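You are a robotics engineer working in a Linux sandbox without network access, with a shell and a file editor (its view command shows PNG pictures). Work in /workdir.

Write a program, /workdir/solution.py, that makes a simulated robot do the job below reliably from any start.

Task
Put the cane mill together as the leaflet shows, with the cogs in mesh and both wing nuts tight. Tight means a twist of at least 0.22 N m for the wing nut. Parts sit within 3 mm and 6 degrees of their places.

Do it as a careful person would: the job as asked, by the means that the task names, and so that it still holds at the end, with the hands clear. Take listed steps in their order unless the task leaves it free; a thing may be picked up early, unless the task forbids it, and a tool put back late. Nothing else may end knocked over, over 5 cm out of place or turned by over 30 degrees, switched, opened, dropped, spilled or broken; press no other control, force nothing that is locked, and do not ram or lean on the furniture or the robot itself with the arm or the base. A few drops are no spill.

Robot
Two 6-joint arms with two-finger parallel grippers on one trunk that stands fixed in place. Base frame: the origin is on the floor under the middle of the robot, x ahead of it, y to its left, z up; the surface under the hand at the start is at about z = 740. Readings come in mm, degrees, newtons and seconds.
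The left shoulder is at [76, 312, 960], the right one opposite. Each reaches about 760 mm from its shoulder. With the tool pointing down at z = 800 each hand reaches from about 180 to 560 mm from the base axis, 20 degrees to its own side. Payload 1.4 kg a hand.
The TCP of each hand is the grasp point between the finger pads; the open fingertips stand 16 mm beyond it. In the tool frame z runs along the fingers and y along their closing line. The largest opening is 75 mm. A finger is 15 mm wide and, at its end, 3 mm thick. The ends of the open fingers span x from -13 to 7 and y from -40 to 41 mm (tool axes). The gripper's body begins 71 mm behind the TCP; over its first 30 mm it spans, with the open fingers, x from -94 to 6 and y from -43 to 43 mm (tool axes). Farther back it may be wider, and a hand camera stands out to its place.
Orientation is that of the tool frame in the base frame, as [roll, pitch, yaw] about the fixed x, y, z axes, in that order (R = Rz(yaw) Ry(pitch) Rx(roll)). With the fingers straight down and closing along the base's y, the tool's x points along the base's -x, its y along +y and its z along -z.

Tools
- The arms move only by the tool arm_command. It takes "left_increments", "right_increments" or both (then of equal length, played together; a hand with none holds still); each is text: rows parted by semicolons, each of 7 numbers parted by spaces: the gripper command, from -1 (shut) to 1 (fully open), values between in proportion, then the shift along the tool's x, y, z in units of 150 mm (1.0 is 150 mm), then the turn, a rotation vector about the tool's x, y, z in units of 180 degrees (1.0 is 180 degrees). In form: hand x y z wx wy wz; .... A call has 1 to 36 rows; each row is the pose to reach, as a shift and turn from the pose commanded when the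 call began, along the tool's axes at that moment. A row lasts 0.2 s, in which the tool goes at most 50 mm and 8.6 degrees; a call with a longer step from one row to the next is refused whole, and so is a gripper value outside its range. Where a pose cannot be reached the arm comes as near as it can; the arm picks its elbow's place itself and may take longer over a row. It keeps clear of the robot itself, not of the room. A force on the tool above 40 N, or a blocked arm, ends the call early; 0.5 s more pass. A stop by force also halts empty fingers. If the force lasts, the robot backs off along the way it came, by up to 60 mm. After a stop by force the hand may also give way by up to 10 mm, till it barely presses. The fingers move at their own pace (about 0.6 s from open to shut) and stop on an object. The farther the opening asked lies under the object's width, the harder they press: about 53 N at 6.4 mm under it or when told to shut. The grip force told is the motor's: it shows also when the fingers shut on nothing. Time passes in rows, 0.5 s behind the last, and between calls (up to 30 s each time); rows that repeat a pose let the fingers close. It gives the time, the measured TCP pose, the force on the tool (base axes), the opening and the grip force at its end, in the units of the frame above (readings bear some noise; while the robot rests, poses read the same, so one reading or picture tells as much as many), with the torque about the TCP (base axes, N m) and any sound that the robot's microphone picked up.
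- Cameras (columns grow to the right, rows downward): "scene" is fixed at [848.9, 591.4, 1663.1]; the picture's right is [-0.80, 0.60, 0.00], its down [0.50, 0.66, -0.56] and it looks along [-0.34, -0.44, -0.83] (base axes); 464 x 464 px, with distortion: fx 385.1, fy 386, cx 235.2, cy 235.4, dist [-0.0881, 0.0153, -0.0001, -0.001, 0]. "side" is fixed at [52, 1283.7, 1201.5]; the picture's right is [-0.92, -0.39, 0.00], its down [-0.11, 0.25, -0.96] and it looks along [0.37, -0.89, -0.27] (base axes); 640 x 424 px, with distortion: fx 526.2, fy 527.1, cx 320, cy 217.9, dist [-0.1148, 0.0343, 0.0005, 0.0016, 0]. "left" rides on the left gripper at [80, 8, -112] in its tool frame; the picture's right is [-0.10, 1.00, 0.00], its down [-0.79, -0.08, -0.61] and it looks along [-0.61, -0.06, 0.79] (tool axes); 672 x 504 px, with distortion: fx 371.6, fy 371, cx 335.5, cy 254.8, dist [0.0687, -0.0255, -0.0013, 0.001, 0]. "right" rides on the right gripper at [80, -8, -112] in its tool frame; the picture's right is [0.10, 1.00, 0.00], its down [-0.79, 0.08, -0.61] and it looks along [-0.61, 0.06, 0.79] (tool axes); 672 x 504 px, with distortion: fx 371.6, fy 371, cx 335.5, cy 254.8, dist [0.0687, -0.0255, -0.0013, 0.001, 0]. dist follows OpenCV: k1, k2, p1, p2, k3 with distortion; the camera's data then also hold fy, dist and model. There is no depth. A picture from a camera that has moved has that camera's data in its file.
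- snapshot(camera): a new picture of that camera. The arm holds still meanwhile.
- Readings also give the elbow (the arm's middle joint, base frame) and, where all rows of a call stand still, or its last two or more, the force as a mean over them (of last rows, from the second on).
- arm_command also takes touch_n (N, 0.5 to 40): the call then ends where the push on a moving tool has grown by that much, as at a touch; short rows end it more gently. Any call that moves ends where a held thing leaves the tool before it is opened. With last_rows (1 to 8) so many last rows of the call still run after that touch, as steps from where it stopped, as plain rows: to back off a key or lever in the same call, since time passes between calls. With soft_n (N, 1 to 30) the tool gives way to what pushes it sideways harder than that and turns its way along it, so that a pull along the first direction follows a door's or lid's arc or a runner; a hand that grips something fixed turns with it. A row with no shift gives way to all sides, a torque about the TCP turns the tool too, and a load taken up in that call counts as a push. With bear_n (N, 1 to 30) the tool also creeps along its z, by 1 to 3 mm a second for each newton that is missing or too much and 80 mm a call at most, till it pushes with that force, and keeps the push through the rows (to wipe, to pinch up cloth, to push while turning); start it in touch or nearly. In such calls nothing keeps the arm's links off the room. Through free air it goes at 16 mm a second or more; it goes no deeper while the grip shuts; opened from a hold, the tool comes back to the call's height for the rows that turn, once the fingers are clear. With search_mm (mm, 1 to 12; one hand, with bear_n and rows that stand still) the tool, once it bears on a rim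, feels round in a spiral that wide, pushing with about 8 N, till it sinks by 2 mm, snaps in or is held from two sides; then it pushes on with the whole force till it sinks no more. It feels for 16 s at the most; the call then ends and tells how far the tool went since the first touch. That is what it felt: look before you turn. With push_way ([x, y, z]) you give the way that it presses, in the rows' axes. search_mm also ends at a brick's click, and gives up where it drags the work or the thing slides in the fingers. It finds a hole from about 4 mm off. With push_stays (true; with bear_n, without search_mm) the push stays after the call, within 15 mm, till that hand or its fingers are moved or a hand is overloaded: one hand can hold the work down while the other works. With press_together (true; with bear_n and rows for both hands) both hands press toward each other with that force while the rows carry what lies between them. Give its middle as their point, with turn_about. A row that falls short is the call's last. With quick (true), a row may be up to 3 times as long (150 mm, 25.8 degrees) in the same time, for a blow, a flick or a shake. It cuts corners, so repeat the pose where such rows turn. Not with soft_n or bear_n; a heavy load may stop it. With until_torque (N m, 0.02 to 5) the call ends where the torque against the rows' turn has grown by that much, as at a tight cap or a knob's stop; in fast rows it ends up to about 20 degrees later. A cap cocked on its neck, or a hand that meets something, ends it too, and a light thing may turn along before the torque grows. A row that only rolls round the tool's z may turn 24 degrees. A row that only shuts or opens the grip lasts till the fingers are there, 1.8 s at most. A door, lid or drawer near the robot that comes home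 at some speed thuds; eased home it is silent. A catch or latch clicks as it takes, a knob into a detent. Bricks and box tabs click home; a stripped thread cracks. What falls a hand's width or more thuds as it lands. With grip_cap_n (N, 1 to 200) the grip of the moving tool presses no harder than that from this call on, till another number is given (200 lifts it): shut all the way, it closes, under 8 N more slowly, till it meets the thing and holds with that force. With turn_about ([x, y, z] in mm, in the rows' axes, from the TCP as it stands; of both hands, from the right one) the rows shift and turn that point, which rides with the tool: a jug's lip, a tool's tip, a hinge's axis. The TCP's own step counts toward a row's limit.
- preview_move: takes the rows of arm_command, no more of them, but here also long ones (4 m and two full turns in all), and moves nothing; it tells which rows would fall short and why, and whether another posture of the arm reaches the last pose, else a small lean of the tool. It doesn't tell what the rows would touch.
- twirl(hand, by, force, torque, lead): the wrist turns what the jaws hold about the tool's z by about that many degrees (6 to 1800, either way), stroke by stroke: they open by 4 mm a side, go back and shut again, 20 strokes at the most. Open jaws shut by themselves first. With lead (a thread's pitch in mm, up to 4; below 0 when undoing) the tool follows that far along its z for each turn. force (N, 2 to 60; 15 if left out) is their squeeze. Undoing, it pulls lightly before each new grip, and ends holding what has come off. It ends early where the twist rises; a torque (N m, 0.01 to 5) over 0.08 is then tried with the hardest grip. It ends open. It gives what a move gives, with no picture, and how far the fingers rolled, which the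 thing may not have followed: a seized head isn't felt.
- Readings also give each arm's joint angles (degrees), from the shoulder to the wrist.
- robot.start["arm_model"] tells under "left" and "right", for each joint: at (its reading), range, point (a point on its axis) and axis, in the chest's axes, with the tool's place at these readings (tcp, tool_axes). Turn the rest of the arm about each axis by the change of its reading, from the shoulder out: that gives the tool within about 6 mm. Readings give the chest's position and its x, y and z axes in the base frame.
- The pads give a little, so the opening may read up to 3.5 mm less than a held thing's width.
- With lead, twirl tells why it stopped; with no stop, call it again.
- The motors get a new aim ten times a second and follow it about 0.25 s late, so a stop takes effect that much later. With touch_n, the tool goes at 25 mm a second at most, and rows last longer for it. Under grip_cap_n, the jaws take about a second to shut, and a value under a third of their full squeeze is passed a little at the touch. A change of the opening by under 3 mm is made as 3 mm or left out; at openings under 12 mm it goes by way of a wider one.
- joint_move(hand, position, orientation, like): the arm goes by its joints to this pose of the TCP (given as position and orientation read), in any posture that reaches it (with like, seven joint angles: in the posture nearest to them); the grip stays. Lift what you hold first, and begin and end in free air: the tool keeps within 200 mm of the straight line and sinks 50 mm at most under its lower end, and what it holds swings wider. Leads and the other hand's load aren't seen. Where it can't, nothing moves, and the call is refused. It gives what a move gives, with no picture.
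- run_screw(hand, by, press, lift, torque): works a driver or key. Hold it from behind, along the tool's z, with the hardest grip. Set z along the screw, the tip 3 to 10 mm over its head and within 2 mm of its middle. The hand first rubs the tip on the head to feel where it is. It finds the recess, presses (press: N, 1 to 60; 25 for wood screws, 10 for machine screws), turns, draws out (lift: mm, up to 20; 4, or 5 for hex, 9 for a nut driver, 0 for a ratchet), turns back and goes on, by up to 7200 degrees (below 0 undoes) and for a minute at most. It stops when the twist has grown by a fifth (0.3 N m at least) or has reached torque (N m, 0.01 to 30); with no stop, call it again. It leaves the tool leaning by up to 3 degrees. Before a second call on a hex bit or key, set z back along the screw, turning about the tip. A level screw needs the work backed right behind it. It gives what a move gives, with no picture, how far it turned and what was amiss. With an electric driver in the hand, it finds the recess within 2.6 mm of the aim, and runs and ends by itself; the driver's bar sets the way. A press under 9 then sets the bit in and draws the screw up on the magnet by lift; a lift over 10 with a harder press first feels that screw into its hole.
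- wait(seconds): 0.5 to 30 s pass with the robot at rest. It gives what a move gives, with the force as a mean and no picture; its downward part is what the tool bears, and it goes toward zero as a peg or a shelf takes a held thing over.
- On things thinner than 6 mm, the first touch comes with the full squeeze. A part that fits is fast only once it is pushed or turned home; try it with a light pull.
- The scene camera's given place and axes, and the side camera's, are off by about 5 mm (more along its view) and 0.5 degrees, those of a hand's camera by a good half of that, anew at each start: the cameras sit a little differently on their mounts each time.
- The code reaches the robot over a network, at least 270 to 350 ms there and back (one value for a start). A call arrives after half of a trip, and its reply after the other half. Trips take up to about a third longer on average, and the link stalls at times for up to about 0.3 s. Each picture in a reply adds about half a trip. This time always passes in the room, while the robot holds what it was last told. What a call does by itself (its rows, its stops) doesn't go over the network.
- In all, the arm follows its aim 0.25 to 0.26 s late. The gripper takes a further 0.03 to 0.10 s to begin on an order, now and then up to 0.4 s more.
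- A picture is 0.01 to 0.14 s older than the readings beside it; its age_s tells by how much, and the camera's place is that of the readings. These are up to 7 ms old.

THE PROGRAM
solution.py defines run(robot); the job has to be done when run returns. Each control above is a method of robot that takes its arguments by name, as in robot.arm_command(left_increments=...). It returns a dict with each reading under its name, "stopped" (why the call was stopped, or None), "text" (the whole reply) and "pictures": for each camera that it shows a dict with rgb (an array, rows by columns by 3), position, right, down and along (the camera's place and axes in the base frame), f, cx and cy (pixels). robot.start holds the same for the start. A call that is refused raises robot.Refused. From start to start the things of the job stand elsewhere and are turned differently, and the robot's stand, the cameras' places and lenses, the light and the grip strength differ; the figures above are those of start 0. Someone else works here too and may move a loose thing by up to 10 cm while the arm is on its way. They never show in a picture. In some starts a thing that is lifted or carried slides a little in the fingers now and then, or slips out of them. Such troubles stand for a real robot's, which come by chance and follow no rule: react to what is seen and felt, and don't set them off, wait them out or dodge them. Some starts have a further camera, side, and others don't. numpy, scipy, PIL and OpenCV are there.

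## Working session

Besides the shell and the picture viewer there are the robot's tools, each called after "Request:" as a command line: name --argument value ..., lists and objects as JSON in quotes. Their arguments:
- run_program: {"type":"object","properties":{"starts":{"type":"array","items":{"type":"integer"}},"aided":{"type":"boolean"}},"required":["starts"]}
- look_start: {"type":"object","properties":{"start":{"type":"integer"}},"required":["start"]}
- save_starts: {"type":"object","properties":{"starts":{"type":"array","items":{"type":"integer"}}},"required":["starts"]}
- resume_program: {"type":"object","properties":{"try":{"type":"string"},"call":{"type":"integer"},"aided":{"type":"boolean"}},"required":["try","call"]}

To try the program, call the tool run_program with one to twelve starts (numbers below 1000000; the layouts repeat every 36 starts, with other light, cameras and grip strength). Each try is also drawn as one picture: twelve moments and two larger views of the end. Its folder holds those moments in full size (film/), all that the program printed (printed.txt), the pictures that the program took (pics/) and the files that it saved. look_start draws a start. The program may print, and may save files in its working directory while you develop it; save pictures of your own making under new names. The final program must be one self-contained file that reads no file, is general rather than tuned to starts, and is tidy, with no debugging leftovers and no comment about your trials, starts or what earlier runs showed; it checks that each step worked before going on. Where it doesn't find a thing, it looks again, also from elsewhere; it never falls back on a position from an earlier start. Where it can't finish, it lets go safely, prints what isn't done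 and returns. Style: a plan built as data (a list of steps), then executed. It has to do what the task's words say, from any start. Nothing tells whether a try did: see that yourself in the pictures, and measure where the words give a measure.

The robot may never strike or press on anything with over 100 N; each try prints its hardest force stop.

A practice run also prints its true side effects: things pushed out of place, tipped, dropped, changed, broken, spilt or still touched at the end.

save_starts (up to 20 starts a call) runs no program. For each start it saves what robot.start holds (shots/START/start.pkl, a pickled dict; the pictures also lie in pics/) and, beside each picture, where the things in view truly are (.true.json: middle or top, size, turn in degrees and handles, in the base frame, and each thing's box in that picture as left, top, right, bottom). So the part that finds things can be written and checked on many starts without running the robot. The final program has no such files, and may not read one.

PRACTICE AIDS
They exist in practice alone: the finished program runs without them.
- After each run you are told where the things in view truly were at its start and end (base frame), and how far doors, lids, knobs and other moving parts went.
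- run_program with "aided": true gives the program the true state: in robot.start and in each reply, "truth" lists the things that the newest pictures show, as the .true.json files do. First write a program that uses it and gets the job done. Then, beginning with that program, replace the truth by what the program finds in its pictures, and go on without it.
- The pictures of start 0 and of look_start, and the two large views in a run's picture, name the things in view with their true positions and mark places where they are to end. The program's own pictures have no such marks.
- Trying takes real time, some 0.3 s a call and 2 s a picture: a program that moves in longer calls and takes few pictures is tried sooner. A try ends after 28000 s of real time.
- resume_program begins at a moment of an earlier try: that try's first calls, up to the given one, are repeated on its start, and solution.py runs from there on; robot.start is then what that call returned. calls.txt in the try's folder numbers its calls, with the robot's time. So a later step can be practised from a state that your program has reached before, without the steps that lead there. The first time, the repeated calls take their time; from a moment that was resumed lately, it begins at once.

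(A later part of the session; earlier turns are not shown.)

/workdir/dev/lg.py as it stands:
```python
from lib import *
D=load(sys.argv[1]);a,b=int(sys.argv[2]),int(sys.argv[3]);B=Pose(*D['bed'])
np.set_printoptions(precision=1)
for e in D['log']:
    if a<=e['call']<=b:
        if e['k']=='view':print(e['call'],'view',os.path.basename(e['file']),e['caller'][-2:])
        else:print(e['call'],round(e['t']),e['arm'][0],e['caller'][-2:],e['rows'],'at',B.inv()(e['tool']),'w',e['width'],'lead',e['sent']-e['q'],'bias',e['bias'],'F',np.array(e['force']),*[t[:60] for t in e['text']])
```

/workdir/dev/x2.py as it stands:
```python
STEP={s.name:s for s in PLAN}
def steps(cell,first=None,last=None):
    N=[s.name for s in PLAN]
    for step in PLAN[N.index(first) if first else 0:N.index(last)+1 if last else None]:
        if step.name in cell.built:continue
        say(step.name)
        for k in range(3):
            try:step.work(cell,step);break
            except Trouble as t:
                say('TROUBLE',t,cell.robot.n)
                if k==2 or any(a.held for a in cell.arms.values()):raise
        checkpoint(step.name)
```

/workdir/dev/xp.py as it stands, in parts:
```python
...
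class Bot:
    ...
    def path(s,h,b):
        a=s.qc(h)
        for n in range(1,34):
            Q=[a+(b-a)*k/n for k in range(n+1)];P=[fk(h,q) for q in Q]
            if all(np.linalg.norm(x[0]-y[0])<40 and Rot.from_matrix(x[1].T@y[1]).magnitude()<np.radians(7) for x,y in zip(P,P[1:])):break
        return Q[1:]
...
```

View /workdir/dev/m0.png

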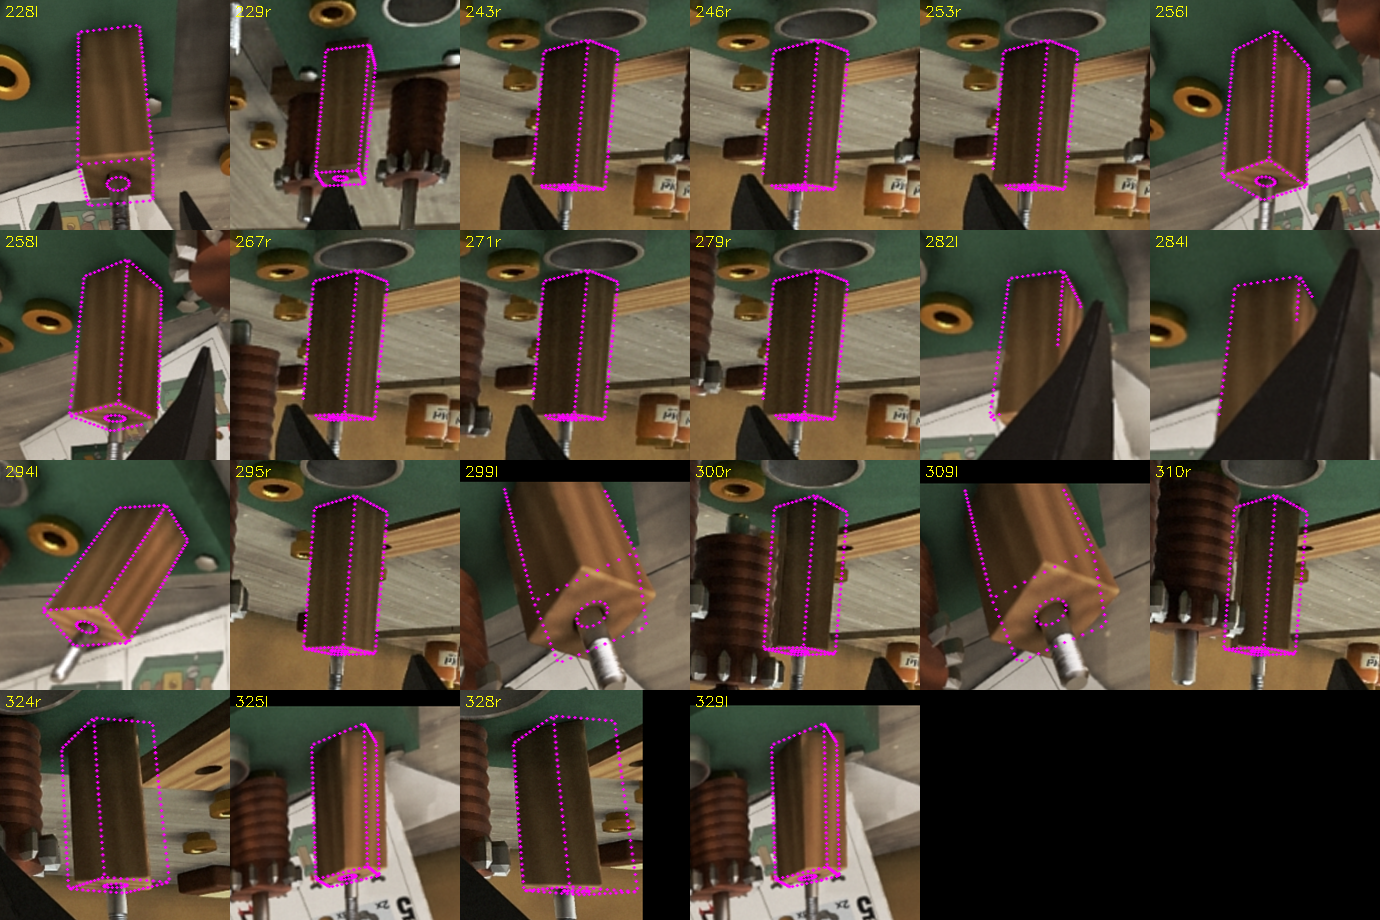

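```bash
cd /workdir; python3 dev/lg.py 024_start45 289 301 | cut -c1-150; sed -n '/^left roller/,/^guide/p' runs/024_start45/notes.txt | cut -c1-110; for s in 36 40 56 59 69; do sed -n '/^left roller/,/^guide/p' runs/024_start$s/notes.txt | grep -E 'staged|plan' | cut -c1-110; done; grep -h staged runs/024_start{36,69}/notes.txt | cut -c1-60
```

```text
289 684 l ['take', 'grip'] 3 at [-200.8 -128.    74.4] w 11.2 lead [-0.1  0.8  0.  -0.3 -0.3 -0. ] bias [ 0.  -0.2 -0.  -0.2 -0.1  0. ] F [-0.8 -0.2  
290 686 l ['slide', 'follow'] 8 at [-200.4 -129.6  120.9] w 11.2 lead [ 0.  -1.7 -1.4 -0.1 -0.1  0. ] bias [ 0.  -0.2 -0.  -0.2 -0.1  0. ] F [ 0.5 -0.
291 689 l ['travel', 'follow'] 11 at [-52.4 -59.9 147.9] w 11.2 lead [-0.3 -0.  -0.8 -0.6  0.2  0.3] bias [ 0.  -0.2 -0.  -0.2 -0.1  0. ] F [-3.6  1.6
292 696 l ['travel', 'follow'] 22 at [-359.6 -158.7  195. ] w 11.2 lead [ 0.4  0.1  0.6 -0.5  0.6  0.5] bias [ 0.  -0.3  0.1 -0.4 -0.1  0. ] F [-0.7 -
293 698 r ['travel', 'follow'] 7 at [  38.4 -106.3  115.7] w 74.5 lead [ 0.3  0.2 -0.1 -0.7  1.   0.7] bias [-0.1 -0.7  0.4 -0.4 -0.2  0.2] F [-1.4 -1
294 view 338_left.png ['look', 'picture']
295 view 339_right.png ['look', 'picture']
297 714 l ['slide', 'follow'] 62 at [-54.4  -2.9 122.4] w 11.2 lead [-0.4  0.1 -1.  -0.6 -0.6 -0.3] bias [ 0.1 -0.3  0.1 -0.4 -0.1  0. ] F [-4.4  2.4 
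298 715 l ['slide', 'follow'] 4 at [-53.7  -2.7 122.6] w 11.2 lead [-0.4 -2.   0.8 -1.8  0.3  0.5] bias [ 0.1 -0.3  0.1 -0.4 -0.1  0. ] F [ 2.2 -0.7 -
299 view 343_left.png ['look', 'picture']
300 view 344_right.png ['look', 'picture']
301 720 l ['feel_in', 'aim'] 9 at [-52.1  -0.4 121.3] w 11.2 lead [-0.1 -1.1 -0.3 -0.9 -0.1  0. ] bias [ 0.1 -0.3  0.1 -0.4 -0.1  0. ] F [-1.   0.2 -2
left roller
    279 662 plan True left 4.7 [ 3.1 -1.5 -9.4] 0.0 0.0 104.0
    290 686 took 11.2 [ 0.5 -0.8 -3. ] [ 0.2 -0.   0.5]
    295 698 staged [-308.  -182.9  103.5] [-14.9   2.   24.2] F [-0.7 -0.9 -1.8]
    300 715 looked [-1.2  2.2 27.5] [0.9 0.6 0.3] F [ 1.2  0.  -2.9] [-0.5  0.1  1.1  0.3  0.4 -0. ]
    303 725 aimed 0.9 0.0 [ 1.   4.2 27.1] [ 1.  -0.1  0.3] F [-2.5  1.2 -3.7]
    304 728 sunk [-1.2  0.1 15.6] [-0.3  0.6  0.3] F [-1.1 -0.2 -2.3]
    305 729 pressed [-1.8  1.3  2.1] [-0.5  0.8  0.4] F [ 0.2  0.2 -1.6]
    306 731 home [-1.2  1.7 -0.6] [0.5 0.  0.1] F [ 3.1 -1.3  3.5]
    310 734 left [ 0.9 -0.4  0.7 -0.4 -0.3  0.6] 0.6 0.4 0.3 0.2
guide
    260 580 plan True left 5.2 [ 4.  -1.2 -9.1] 0.0 0.0 104.0
    273 605 staged [  1.8 -58.2  52.4] [-0.6 -0.2  0.4] F [-2.2  2.6 -3.9]
    290 697 plan True left 6.4 [ 5.9 -2.6 -7.7] 0.0 0.0 104.0
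    305 727 staged [ 0.6 53.3 48.1] [ 0.5  0.  -0.4] F [ 3.7 -1.  -2. ]
    265 632 plan True left 4.9 [ 3.3 -0.8 -9.4] 0.0 0.0 104.0
    279 665 staged [ -5.3 -59.3  51. ] [-1.4  0.2  0.2] F [-2.5  1.9 -2.4]
    259 603 plan True left 4.6 [ 3.8 -1.8 -9.1] 0.0 0.0 104.0
    273 633 staged [ -1.4 -57.9  52.3] [-0.2 -0.  -0.2] F [-3.2  0.8 -3.1]
    269 614 plan True left 4.8 [ 3.8 -1.8 -9.1] 0.0 0.0 104.0
    282 641 staged [  0.8 -54.7  56.9] [ 0.1 -0.2  0.6] F [-1.3  0.7 -2. ]
    48 126 staged [ 1.2  0.7 29.4] [-0.9 -0.3  0.1] F [-2.5 
    75 190 staged [  4.1 -15.8  46.4] [ 1.  -0.5  0.2] F [-3
    103 257 staged [-1.3 -5.  30.4] [-2.6  1.5  0.1] F [-4.4
    129 318 staged [ 1.   1.4 31.7] [-0.8 -0.1  0.1] F [-2.6
    159 383 staged [  2.9  -0.2 135.2] [ 0.9  0.1 -1. ] F [-
    196 456 staged [  3.8   3.2 137.3] [ 0.5 -0.1 -0.8] F [ 
    221 506 staged [-2.3 -4.2 37.4] [-1.2 -0.5  0.3] F [ 0.3
    247 556 staged [-19.9  -7.5  44.3] [-1.3  0.1  0.1] F [-
    273 605 staged [  1.8 -58.2  52.4] [-0.6 -0.2  0.4] F [-
    303 679 staged [  2.6 -17.1  42. ] [-2.6 -0.5  0.6] F [-
    331 736 staged [ 8.2  0.5 52.1] [-1.  -9.2  0.1] F [-4.6
    379 843 staged [ 3.5  1.5 27.5] [-0.7  0.2 -1.1] F [-3.5
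    529 1211 staged [ 3.5 -0.4 25.6] [-0.   0.1 -0.7] F [-3.
    50 134 staged [ 3.4 -2.5 28.8] [-0.4 -0.9  0.5] F [-2.4 
    76 199 staged [ -0.6 -20.9  42.1] [-1.4  0.4  0.2] F [-3
    106 272 staged [ 0.6 -0.7 31.2] [ 0.  -0.8 -0.1] F [-2.8
    134 340 staged [-2.3  4.  31.6] [ 1.4 -1.  -0.4] F [-3.8
    162 402 staged [ -1.    2.4 140.1] [ 0.1 -0.4  0.1] F [-
    195 467 staged [ -1.1  -1.6 139.9] [0.3 0.4 1. ] F [-4.2
    229 538 staged [-5.5 -0.7 30.7] [-1.8  0.5 -0.2] F [ 1.3
    256 589 staged [-17.2   0.4  48.4] [-0.5 -0.2  0.2] F [-
    282 641 staged [  0.8 -54.7  56.9] [ 0.1 -0.2  0.6] F [-
    311 712 staged [-11.5 -14.9  42.1] [0.7 0.1 0.4] F [-0.9
    348 787 staged [ 7.4 -2.8 58.7] [-1.7 -3.1 -0.5] F [-5.9
    419 922 staged [ 1.4  2.3 30.4] [ 0.6 -0.1 -0.4] F [-5. 
```

```bash
cd /workdir; cp -r src src_024; cat dev/ed.py; cat > /tmp/e1.py <<'E'
import sys;sys.path.insert(0,'/workdir/dev')
from ed import *
E
cat dev/t3.py dev/t6.py
```

```text
import os;os.chdir('/workdir')
def sub(f,a,b,n=1):
    s=open(f).read();assert s.count(a)>=1,(f,a);open(f,'w').write(s.replace(a,b,n))
def between(f,a,b,new):
    s=open(f).read();i=s.index(a);j=s.index(b,i) if b else len(s);open(f,'w').write(s[:i]+new+s[j:])
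from fake import *
import time
exec(open('x2.py').read())
for s in map(int,sys.argv[1:]):
    c=Cell(Fake(s));c.bed=Thing('bed',upright(520,40,774,-90));c.things=[c.bed]+truth(s)+[Thing('wing nut',upright(330,-250-60*k,740,s*37+50*k)) for k in (0,1)];o=[];t0=time.time()
    for step in PLAN:
        if step.work is tighten:continue
        k=step.kind
        for _ in range(3):
            t1=time.time()
            try:h,direct=plan_carry(c,step,sorted(c.loose(k),key=lambda t:t.pose.p[0])[:3])
            except Trouble:
                o.append(k[:3]+' NONE');t=c.loose(k)[0];t.seat=t.pose=c.bed.pose@step.place;break
            t=h.thing;z=(t.pose@h.tool).R;y=(h.goal@h.tool).R;hd=lambda R:np.degrees(np.arctan2(-R[0,1],R[1,1]))
            o.append('%s%s%s p%.0f %.0f>%.0f c%.0f %s'%(k[:3],GRIPS[k].index(h.grip),h.arm.name[0],np.degrees(np.arcsin(-z[2,0])),hd(z),hd(y),h.cost,'' if direct else 'STOP%s %.0fs'%(h.goal.p.round(),time.time()-t1)))
            t.pose=h.goal
            if direct:t.seat=h.goal;break
    print(s,round(time.time()-t0),' | '.join(o))
from fake import *
os.chdir('/tmp')
exec(open('/workdir/dev/harness.py').read());exec(open('/workdir/dev/x2.py').read());print=_print
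c=Cell(Counted(Fake(4)));c.bed=Thing('bed',upright(520,40,774,-90));c.things=[c.bed]+truth(4)+[Thing('wing nut',upright(330,-300-60*k,740,50*k)) for k in (0,1)];L,R=c.arms.values()
for a in (L,R):c.go(a,Pose((370,400*a.side,970),aimed(0,5)))
import lib;lib.pin_down=lambda *a:1;lib.fit=lambda *a:0;lib.find_slide=lambda *a:0;lib.note=note;lib.checkpoint=checkpoint;lib.edge_support=lambda *a:(.7,99)
_g=Arm.grip
def grip(s,o,**k):_g(s,W[0] if o==0 else o)
Arm.grip=grip;W=[0];_t=take
def take(c,h):W[0]=h.grip.width;_t(c,h)
lib.take=take
for i in map(int,sys.argv[1:]):
    try:steps(c,PLAN[i].name,PLAN[i].name)
    except Trouble as t:print(t)
```

```bash
cd /workdir; ls -la . src dev | head -120; wc -l src/*.py
```

```text
.:
total 40
drwxr-xr-x  9 agent agent 4096 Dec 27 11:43 .
drwxr-xr-x 22 root  root  4096 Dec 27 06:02 ..
drwxr-xr-x  4 agent agent 4096 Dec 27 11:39 dev
drwxr-xr-x  2 agent agent 4096 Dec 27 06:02 pics
drwxr-xr-x 74 agent agent 4096 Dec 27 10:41 runs
drwxr-xr-x 38 agent agent 4096 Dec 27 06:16 shots
-rw-r--r--  1 agent agent  385 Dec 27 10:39 solution.py
drwxr-xr-x  2 agent agent 4096 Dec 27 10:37 src
drwxr-xr-x  2 agent agent 4096 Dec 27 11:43 src_024
drwxr-xr-x  3 agent agent 4096 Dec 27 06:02 start0

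dev:
total 113872
drwxr-xr-x 4 agent agent     4096 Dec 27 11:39 .
drwxr-xr-x 9 agent agent     4096 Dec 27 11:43 ..
-rw-r--r-- 1 agent agent    16379 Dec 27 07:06 S5.pkl
drwxr-xr-x 2 agent agent     4096 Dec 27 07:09 __pycache__
-rw-r--r-- 1 agent agent      759 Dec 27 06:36 an1.py
-rw-r--r-- 1 agent agent      468 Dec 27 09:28 an2.py
-rw-r--r-- 1 agent agent     1671 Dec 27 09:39 an3.py
-rw-r--r-- 1 agent agent      534 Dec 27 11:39 an4.py
-rw-r--r-- 1 agent agent     1236 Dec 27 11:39 an5.py
-rw-r--r-- 1 agent agent      581 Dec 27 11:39 an6.py
-rw-r--r-- 1 agent agent     9954 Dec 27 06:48 bed.pkl
-rw-r--r-- 1 agent agent     1722 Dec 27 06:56 beds0.pkl
-rw-r--r-- 1 agent agent  1163453 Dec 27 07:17 col.pkl
-rw-r--r-- 1 agent agent      260 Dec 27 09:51 ed.py
-rw-r--r-- 1 agent agent     1113 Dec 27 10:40 fake.py
-rw-r--r-- 1 agent agent     2440 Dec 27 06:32 fitarm.py
-rw-r--r-- 1 agent agent     1491 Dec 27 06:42 fitbed.py
-rw-r--r-- 1 agent agent     1473 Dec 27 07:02 fitfinger.py
-rw-r--r-- 1 agent agent      579 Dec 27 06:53 fitfinger0.py
-rw-r--r-- 1 agent agent     1160 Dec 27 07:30 fitnut.py
-rw-r--r-- 1 agent agent     1838 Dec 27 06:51 fitparts.py
-rw-r--r-- 1 agent agent     1530 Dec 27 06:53 fitparts2.py
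-rw-r--r-- 1 agent agent     1621 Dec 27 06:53 fitparts3.py
-rw-r--r-- 1 agent agent     1462 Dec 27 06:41 frame5.py
-rw-r--r-- 1 agent agent     5015 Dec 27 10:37 harness.py
-rw-r--r-- 1 agent agent     1978 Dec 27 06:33 kin0.py
-rw-r--r-- 1 agent agent      482 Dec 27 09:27 lg.py
-rw-r--r-- 1 agent agent     4893 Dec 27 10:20 lib.py
-rw-r--r-- 1 agent agent  1742926 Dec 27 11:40 m0.png
-rw-r--r-- 1 agent agent   660918 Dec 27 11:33 m1.png
-rw-r--r-- 1 agent agent  7086065 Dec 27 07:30 m2.png
-rw-r--r-- 1 agent agent      630 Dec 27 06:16 mont.py
-rw-r--r-- 1 agent agent     4034 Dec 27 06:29 sba.py
drwxr-xr-x 2 agent agent     4096 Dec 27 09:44 src_v1
-rw-r--r-- 1 agent agent      673 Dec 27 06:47 t1.py
-rw-r--r-- 1 agent agent     1027 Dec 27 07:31 t2.py
-rw-r--r-- 1 agent agent     1074 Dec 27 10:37 t3.py
-rw-r--r-- 1 agent agent     1643 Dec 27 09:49 t4.py
-rw-r--r-- 1 agent agent     1318 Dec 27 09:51 t5.py
-rw-r--r-- 1 agent agent      780 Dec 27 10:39 t6.py
-rw-r--r-- 1 agent agent     1034 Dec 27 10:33 t7.py
-rw-r--r-- 1 agent agent      733 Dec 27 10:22 t8.py
-rw-r--r-- 1 agent agent 52868216 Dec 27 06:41 views5.pkl
-rw-r--r-- 1 agent agent 52868182 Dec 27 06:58 views5t.pkl
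-rw-r--r-- 1 agent agent      632 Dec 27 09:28 vw.py
-rw-r--r-- 1 agent agent     1551 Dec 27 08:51 x1.py
-rw-r--r-- 1 agent agent      504 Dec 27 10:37 x2.py
-rw-r--r-- 1 agent agent     1784 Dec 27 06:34 xp.py

src:
total 128
drwxr-xr-x 2 agent agent  4096 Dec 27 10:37 .
drwxr-xr-x 9 agent agent  4096 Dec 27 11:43 ..
-rw-r--r-- 1 agent agent  2856 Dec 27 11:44 a_head.py
-rw-r--r-- 1 agent agent  8339 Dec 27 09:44 b_solids.py
-rw-r--r-- 1 agent agent  6640 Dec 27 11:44 c_models.py
-rw-r--r-- 1 agent agent  9587 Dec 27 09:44 d_vision.py
-rw-r--r-- 1 agent agent  5066 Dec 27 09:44 e_fit.py
-rw-r--r-- 1 agent agent 17886 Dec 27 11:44 f_arm.py
-rw-r--r-- 1 agent agent  4903 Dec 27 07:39 g_find.py
-rw-r--r-- 1 agent agent 12060 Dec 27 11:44 h_cell.py
-rw-r--r-- 1 agent agent  7036 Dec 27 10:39 i_survey.py
-rw-r--r-- 1 agent agent  5677 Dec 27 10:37 j_grasp.py
-rw-r--r-- 1 agent agent  6268 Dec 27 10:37 k_put.py
-rw-r--r-- 1 agent agent  3344 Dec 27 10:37 l_relay.py
-rw-r--r-- 1 agent agent  3827 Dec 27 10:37 m_nut.py
-rw-r--r-- 1 agent agent  2036 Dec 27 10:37 y_plan.py
  102 src/a_head.py
  163 src/b_solids.py
  122 src/c_models.py
  186 src/d_vision.py
   96 src/e_fit.py
  330 src/f_arm.py
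   81 src/g_find.py
  223 src/h_cell.py
  138 src/i_survey.py
  127 src/j_grasp.py
  131 src/k_put.py
   64 src/l_relay.py
   73 src/m_nut.py
   27 src/y_plan.py
 1863 total
```

```bash
cd /workdir; cat src/a_*.py src/b_*.py src/c_*.py
```

```text
"""Assembles the cane mill with two arms, guided by the hand cameras.

Every part has a small solid model. Fitting the models' edges to pictures gives the places of
the parts and, against the fixed bed, the errors of the arms. Lengths are mm, angles degrees.
"""
import contextlib
import functools
import itertools
from typing import Callable, NamedTuple

import cv2
import numpy as np
from scipy.linalg import block_diag
from scipy.optimize import least_squares
from scipy.sparse.csgraph import dijkstra
from scipy.spatial import ConvexHull
from scipy.spatial.transform import Rotation

cv2.setNumThreads(1)

# ---------------------------------------------------------------------------------- geometry

UP = np.array([0.0, 0.0, 1.0])


def vec(*values):
    return np.array(values, float)


def norm(v):
    return float(np.linalg.norm(v))


def wrap(angle, period=360.0):
    return (angle + period / 2) % period - period / 2


def rot_x(angle):
    c, s = np.cos(np.radians(angle)), np.sin(np.radians(angle))
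    return np.array([[1.0, 0, 0], [0, c, -s], [0, s, c]])


def rot_y(angle):
    c, s = np.cos(np.radians(angle)), np.sin(np.radians(angle))
    return np.array([[c, 0, s], [0, 1.0, 0], [-s, 0, c]])


def rot_z(angle):
    c, s = np.cos(np.radians(angle)), np.sin(np.radians(angle))
    return np.array([[c, -s, 0], [s, c, 0], [0, 0, 1.0]])


def turn(rotation_vector):
    return cv2.Rodrigues(np.radians(np.asarray(rotation_vector, float)))[0]


def turn_of(matrix):
    return Rotation.from_matrix(matrix).as_rotvec(degrees=True)


class Pose:
    """A place p and axes R; pose @ other chains two poses, pose(points) carries points."""

    def __init__(self, p=(0, 0, 0), R=np.eye(3)):
        self.p, self.R = np.array(p, float), np.array(R, float)

    def __matmul__(self, other):
        return Pose(self.p + self.R @ other.p, self.R @ other.R)

    def __call__(self, points):
        return np.asarray(points, float) @ self.R.T + self.p

    def inv(self):
        return Pose(-self.R.T @ self.p, self.R.T)

    def shifted(self, shift):
        return Pose(self.p + shift, self.R)

    def nudged(self, step):
        """Shifted by step[:3] and turned about its own place by step[3:], in the outer axes."""
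        return Pose(self.p + step[:3], turn(step[3:]) @ self.R)

    def minus(self, other):
        """The step that nudges other into this pose."""
        return np.r_[self.p - other.p, turn_of(self.R @ other.R.T)]

    def turned_about(self, point, matrix):
        return Pose(point + matrix @ (self.p - point), matrix @ self.R)

    @property
    def yaw(self):
        return float(np.degrees(np.arctan2(self.R[1, 0], self.R[0, 0])))

    @property
    def tilt(self):
        return float(np.degrees(np.arccos(np.clip(self.R[2, 2], -1, 1))))


def upright(x, y, z, yaw=0.0):
    return Pose((x, y, z), rot_z(yaw))


# ------------------------------------------------------------------------------ solid models

def spread(count):
    return (np.arange(count) + 0.5) / count


class Block:
    """A convex solid with flat faces. Edges that lie lower than floor are not looked for."""

    def __init__(self, corners, weight=1.0, floor=-np.inf, step=3.0):
        self.corners = np.array(corners, float)
        planes = ConvexHull(self.corners).equations
        self.planes = planes[np.unique(np.round(planes, 4) + 0.0, axis=0, return_index=True)[1]]
        on = np.abs(self.corners @ self.planes[:, :3].T + self.planes[:, 3]) < 1e-3
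        points, tangents, faces = [np.zeros((0, 3))], [np.zeros((0, 3))], [np.zeros((0, 2), int)]
        for i, j in itertools.combinations(range(len(self.corners)), 2):
            shared = np.flatnonzero(on[i] & on[j])
            a, b = self.corners[i], self.corners[j]
            if weight and len(shared) >= 2 and max(a[2], b[2]) > floor:
                count = max(1, int(norm(b - a) / step + 0.37))
                points.append(a + np.outer(spread(count), b - a))
                tangents.append(np.tile((b - a) / norm(b - a), (count, 1)))
                faces.append(np.tile(shared[:2], (count, 1)))
        self.points, self.tangents = np.vstack(points), np.vstack(tangents)
        self.faces, self.weight = np.vstack(faces), weight

    def edges(self, eye):
        facing = self.planes[:, :3] @ eye + self.planes[:, 3] > 0
        fronts = facing[self.faces].sum(1)
        return self.points, self.tangents, self.weight * np.choose(fronts, [0.0, 1.0, 0.6])


class Rim:
    """A level circle that shows as an edge and hides nothing, such as the mouth of a hole."""
    planes = corners = None

    def __init__(self, radius, z, at=(0, 0), weight=1.0, step=2.0, faces_up=True):
        angles = 2 * np.pi * spread(int(np.clip(2 * np.pi * radius / step + 0.37, 10, 60)))
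        self.outward = np.c_[np.cos(angles), np.sin(angles), 0 * angles]
        self.points = self.outward * radius + (*at, z)
        self.tangents = np.cross(UP, self.outward)
        self.weight, self.sense = weight, 1 if faces_up else -1

    def edges(self, eye):
        seen = self.sense * (eye[2] - self.points[0, 2]) > 0
        return self.points, self.tangents, np.full(len(self.points), self.weight * seen)


class Wire:
    """A bent line that shows as an edge from everywhere and hides nothing."""
    planes = corners = None

    def __init__(self, bends, weight=1.0, step=2.0):
        points, tangents = [], []
        for a, b in zip(np.array(bends[:-1], float), np.array(bends[1:], float)):
            count = max(2, int(norm(b - a) / step + 0.37))
            points.append(a + np.outer(spread(count), b - a))
            tangents.append(np.tile((b - a) / norm(b - a), (count, 1)))
        self.points, self.tangents, self.weight = np.vstack(points), np.vstack(tangents), weight

    def edges(self, eye):
        return self.points, self.tangents, np.full(len(self.points), self.weight)


class Round:
    """An upright cylinder or cone; weights are those of its lower rim, outline and upper rim."""

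    def __init__(self, radius, low, high, at=(0, 0), top_radius=None, weights=(0, 1, 1), step=2.5):
        self.radii = vec(radius, top_radius or radius)
        self.low, self.high, self.at, self.weights = low, high, vec(*at, 0), weights
        self.rims = [Rim(r, z, at, step=step) for r, z in zip(self.radii, (low, high))]
        self.slope = (self.radii[0] - self.radii[1]) / (high - low)
        self.levels = spread(max(1, int((high - low) / step + 0.37)))
        angles = 2 * np.pi * spread(12)
        ring = np.c_[np.cos(angles), np.sin(angles), 0 * angles]
        self.corners = np.vstack([self.at + ring * r + z * UP for r, z in zip(self.radii, (low, high))])
        normals = (ring + self.slope * UP) / np.hypot(1, self.slope)
        offsets = -np.einsum("ij,ij->i", normals, self.at + ring * radius * 0.966 + low * UP)
        self.planes = np.vstack([np.c_[normals, offsets], [0, 0, 1, -high], [0, 0, -1, low]])

    def edges(self, eye):
        found = []
        for rim, weight, sense in zip(self.rims, self.weights[::2], (-1, 1)):
            sight = eye - rim.points
            wall = np.einsum("ij,ij->i", rim.outward + self.slope * UP, sight) > 0
            fronts = wall.astype(int) + (sense * sight[:, 2] > 0)
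            found.append((rim.points, rim.tangents, weight * np.choose(fronts, [0.0, 1.0, 0.6])))
        sight = eye - self.at - self.low * UP
        cosine = (self.radii[0] - self.slope * sight[2]) / max(norm(sight[:2]), 1e-6)
        for sense in (-1, 1):
            angle = np.arctan2(sight[1], sight[0]) + sense * np.arccos(np.clip(cosine, -1, 1))
            out = vec(np.cos(angle), np.sin(angle), 0)
            a = self.at + out * self.radii[0] + self.low * UP
            b = self.at + out * self.radii[1] + self.high * UP
            count = len(self.levels)
            found.append((a + np.outer(self.levels, b - a), np.tile((b - a) / norm(b - a), (count, 1)),
                          np.full(count, self.weights[1] * (abs(cosine) < 1))))
        return [np.concatenate(column) for column in zip(*found)]


def box(xs, ys, zs, **options):
    return Block(list(itertools.product(xs, ys, zs)), **options)


class Model:
    """The shapes that make up one thing, in its own frame."""

    def __init__(self, *shapes):
        self.shapes = shapes
        self.solids = [shape for shape in shapes if shape.planes is not None]
        self.corners = np.vstack([solid.corners for solid in self.solids])
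        most = max(len(solid.planes) for solid in self.solids)
        self.planes = np.array([np.resize(solid.planes, (most, 4)) for solid in self.solids])
        self.middle = (self.corners.min(0) + self.corners.max(0)) / 2
        self.radius = np.linalg.norm(self.corners - self.middle, axis=1).max()

    def edges(self, eye):
        """Points, tangents and weights of the edges that face an eye."""
        return [np.concatenate(column) for column in zip(*(s.edges(eye) for s in self.shapes))]

    def hides(self, eye, points, grown=-0.25):
        """Which points lie in or behind this thing, seen from the eye."""
        rays = points - eye
        share = np.clip(rays @ (self.middle - eye) / np.einsum("ij,ij->i", rays, rays), 0, 1)
        hidden = np.linalg.norm(eye + rays * share[:, None] - self.middle, axis=1) < self.radius + 3
        if hidden.any():
            outside = (self.planes[..., :3] @ eye + self.planes[..., 3] - grown)[..., None]
            rate = self.planes[..., :3] @ rays[hidden].T
            cross = -outside / np.where(np.abs(rate) < 1e-9, 1e-9, rate)
            enter = np.where(rate <= -1e-9, cross, 0).max(1)
            leave = np.where(rate > -1e-9, cross, 1).min(1)
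            hidden[hidden] = (np.maximum(enter, 0) < np.minimum(leave, 1)).any(0)
        return hidden

    def gaps(self, points):
        """How far each point lies outside this thing (a little less near its corners)."""
        return (self.planes[..., :3] @ points.T + self.planes[..., 3:]).max(1).min(0)

    def body(self):
        """The biggest of the solids."""
        return Model(max(self.solids, key=lambda solid: np.ptp(solid.corners, axis=0).prod()))

    def paint(self):
        """Some points inside the body, whose colour in a picture stands for the thing's."""
        points = self.body.skin(self.body.radius / 6)
        return self.body.middle + 0.7 * (points[::len(points) // 80 + 1] - self.body.middle)

    @functools.lru_cache(None)
    def skin(self, step):
        """Points that cover the surface at about this spacing."""
        low, high = self.corners.min(0), self.corners.max(0)
        axes = [np.linspace(a, b, int((b - a) / step) + 2) for a, b in zip(low, high)]
        grid = np.stack(np.meshgrid(*axes), -1).reshape(-1, 3)
        heights = self.planes[..., :3] @ grid.T + self.planes[..., 3:]
        solid = heights.max(1).argmin(0)
        heights = heights[solid, :, np.arange(len(grid))]
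        gaps, normals = heights.max(1), self.planes[solid, heights.argmax(1), :3]
        points = (grid - normals * gaps[:, None])[np.abs(gaps) < 0.55 * step]
        return np.vstack([points[self.gaps(points) < 0.3], self.corners])


# ---------------------------------------------------------------------------------- the mill
# Each part's frame stands under its axis. The bed's lies on its top, in the middle hole, with
# x along the row of holes to the right and y away from the spout.

TABLE, NEAR_EDGE = 740.0, 280.0
BED_HEIGHT = 34.0
HOLES, RODS, PEGS, RECESS = (-52, 0, 52), (-112, 112), ((3, -44), (49, -44)), (-46, -54)


def roller(*top):
    tooth = [(r, side * half, z) for r, half in ((21, 2.8), (28.8, 1.6)) for side in (-1, 1) for z in (72, 81)]
    tooth += [(r, 0, z) for r in (21, 28.8) for z in (69, 84)]
    teeth = [Block(tooth @ rot_z(30 * k).T, weight=0.15) for k in range(12)]
    return Model(Round(6, 1, 16, weights=(0.5, 1, 0)), Round(22, 16, 86, weights=(1, 1, 1)), *teeth, *top)


def wing_nut():
    outline = [(6, 1.5), (6, 10), (11.3, 19.2), (18, 20.8), (21.8, 16), (20.3, 8), (15, 3)]
    wings = [Block([(side * x, y, z) for x, z in outline for y in (-2.2, 2.2)], weight=0.6, floor=11, step=1.5)
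             for side in (-1, 1)]
    return Model(Round(8.2, 0, 11, weights=(0.2, 0.3, 1), step=1.5), Rim(4.45, 11, weight=2, step=1.5), *wings)


MODELS = {
    "bed": Model(box((-145, 145), (-82, 46), (-BED_HEIGHT, 0), floor=-1, step=5),
                 Rim(22.6, 0, RECESS, step=3), *[Rim(10.6, 0, (x, 0)) for x in HOLES],
                 *[Round(4, 0, 113.5, (x, 0), weights=(0, 0.5, 1), step=4) for x in RODS],
                 *[Round(2.5, 0, 10, at, weights=(0, 0, 0)) for at in PEGS],
                 box((-51, -41), (-104, -82), (-20, -6), weight=0)),
    "leaflet": Model(Block([(x, y, z) for x in (-218, 218) for y, z in ((-85, 0), (85, 0), (0, 285))], step=8)),
    "rack": Model(box((-118, 118), (-26, 26), (0, 22), floor=1, step=5)),
    "bush": Model(Round(10, 0, 12, weights=(0.5, 1, 0), step=2), Round(14, 12, 19, weights=(1, 1, 1), step=2),
                  Rim(7, 19, weight=0.4)),
    "side roller": roller(Round(6, 86, 113, weights=(0, 1, 0.5))),
    "drive roller": roller(Round(6, 86, 130, weights=(0, 1, 0)),
                           box((-4.3, 4.3), (-4.3, 4.3), (130, 146), floor=131, step=2)),
    "post": Model(box((-15, 15), (-15, 15), (0, 82)), Rim(4.8, 82)),
    "beam": Model(box((-130, 130), (-22, 22), (0, 18), step=4),
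                  *[Rim(10.6, 18, (x, 0)) for x in HOLES], *[Rim(4.7, 18, (x, 0)) for x in RODS]),
    "guide": Model(box((-33, 33), (-7, 7), (0, 62))),
    "strainer": Model(Round(22, 0, 24, weights=(0.4, 1, 1)), Rim(19.2, 24)),
    "crank": Model(box((-13, 13), (-13, 13), (0, 23), step=2), box((13, 128), (-8, 8), (0, 12)),
                   Round(4, 12, 43, (118, 0))),
    "grip": Model(Round(11.5, 0, 38, top_radius=13, weights=(0.5, 1, 0)),
                  Round(13, 38, 46, top_radius=9, weights=(1, 1, 1))),
    "wing nut": wing_nut(),
}

# The turn after which a thing is the same again; round things are left out.
PERIODS = {"bed": 360, "leaflet": 180, "rack": 180, "side roller": 30, "drive roller": 90, "post": 90,
           "beam": 180, "guide": 180, "crank": 360, "wing nut": 180}

WEIGHTS = {"side roller": 2.4, "drive roller": 2.6, "beam": 4.7, "post": 0.5, "guide": 0.7, "crank": 0.6}      # newtons


def stance(kind, about_y, about_x=0):
    """The pose in which a thing that is tipped over by these angles rests on the level z = 0."""
    R = rot_y(about_y) @ rot_x(about_x)
    return Pose((0, 0, -(MODELS[kind].corners @ R[2]).min()), R)


# The ways in which each part can rest: upright, on its side, and then any others.
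STANCES = {kind: [stance(kind, *angles) for angles in ((0,), *others)] for kind, others in {
    "bush": ((90,), (72,), (180,)), "strainer": ((90,), (180,)), "grip": ((88,),), "post": ((90,),), "beam": (),
    "side roller": ((83,),), "drive roller": ((83,),), "guide": ((0, 90), (90,)), "crank": ((0, 90), (0, -90)),
    "wing nut": ((0, 105), (180,))}.items()}

# Ranges of redness, blueness and brightness, as logarithms against the bare table.
GREEN = (-0.9, -0.25), (-0.5, 0.15), (-3, 1)
WOOD = (0.1, 0.37), (-0.46, -0.16), (-1.5, 0.6)
IRON_RED = (0.33, 0.7), (-0.5, 0.08), (-3, 0)
COLOURS = {
    "bed": GREEN, "beam": GREEN, "rack": WOOD, "post": WOOD, "side roller": IRON_RED, "drive roller": IRON_RED,
    "leaflet": ((-0.25, -0.02), (0.02, 0.3), (0.15, 2)),
    "bush": ((-0.05, 0.55), (-1.05, -0.46), (-2, 0.8)),
    "guide": ((0.08, 0.45), (-1.5, -0.8), (-1.3, 0.6)),
    "crank": ((0.6, 1.5), (-0.3, 0.25), (-2.2, 0.3)),
    "grip": ((0.1, 0.48), (-0.33, 0.08), (-3, -0.7)),
    "strainer": ((-0.22, 0.04), (-0.06, 0.25), (-2, -0.35)),
    "wing nut": ((-0.25, 0.12), (-0.2, 0.25), (-4, 2)),
}

# ---------------------------------------------------------------------------------- the hands
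# A finger's sections are (z, least x, greatest x, thickness) in the tool's frame.

FINGER = ((15.5, -6, 6, 2.6), (6.7, -13, 6.6, 4.2), (-11.5, -29, 6.7, 7.4), (-31, -46, 7, 15),
          (-52, -78, 7, 24), (-71, -94, 7, 24))
FINGER_LINES = (((7.2, 2.7, 13.6), (7.3, 7.3, -12.7), (7.5, 9.6, -19.7), (7.6, 14.6, -31.7), (7.6, 23.4, -52.7)),
                ((-5.3, 0.25, 13.1), (-12.1, 0.1, 5.4), (-23.9, 0.55, -8.1), (-38.9, 1.55, -25.1)),
                ((6.4, 0.3, 14.1), (6.4, 1.7, 14.1)))
PALM = box((-94, 7), (-43, 43), (-101, -71), weight=0)
WRIST = Model(box((-85, 0), (-40, 40), (-210, -101), weight=0), box((0, 106), (-30, 30), (-140, -97), weight=0))
FOREARM = Model(box((-60, 60), (-48, 48), (0, 300), weight=0))


@functools.lru_cache(None)
def hand_model(opening):
    return Model(PALM, *[Block([(x, side * (opening / 2 + y), z) for z, *xs, thickness in sections
                                for x in xs for y in (0, thickness)], weight=0)
                         for side in (-1, 1) for sections in (FINGER[:3], FINGER[2:])])


def finger_outline(opening):
    return Model(PALM, *[Wire([(x, side * (opening / 2 + y), z) for x, y, z in line], step=1.5)
                         for side in (-1, 1) for line in FINGER_LINES])


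def beads(a, b, radius):
    """Balls (x, y, z, radius) that fill a rod from a to b."""
    count = int(norm(np.subtract(b, a)) / (0.7 * radius)) + 2
    return np.c_[np.linspace(a, b, count), np.full(count, radius)]


@functools.lru_cache(None)
def hand_balls(opening, side):
    fingers = Model(*hand_model(opening).solids[1:])
    fine, coarse = fingers.skin(4.5), hand_model(opening).skin(7.5)
    points = np.vstack([fine[fine[:, 2] > -20], coarse[coarse[:, 2] <= -20]])
    return np.vstack([np.c_[points, np.zeros(len(points))], beads((-44, 0, -125), (-44, 0, -170), 35),
                      beads((-10, 0, -125), (70, 8 * side, -122), 12), [(85, 8 * side, -118, 21)]])
```

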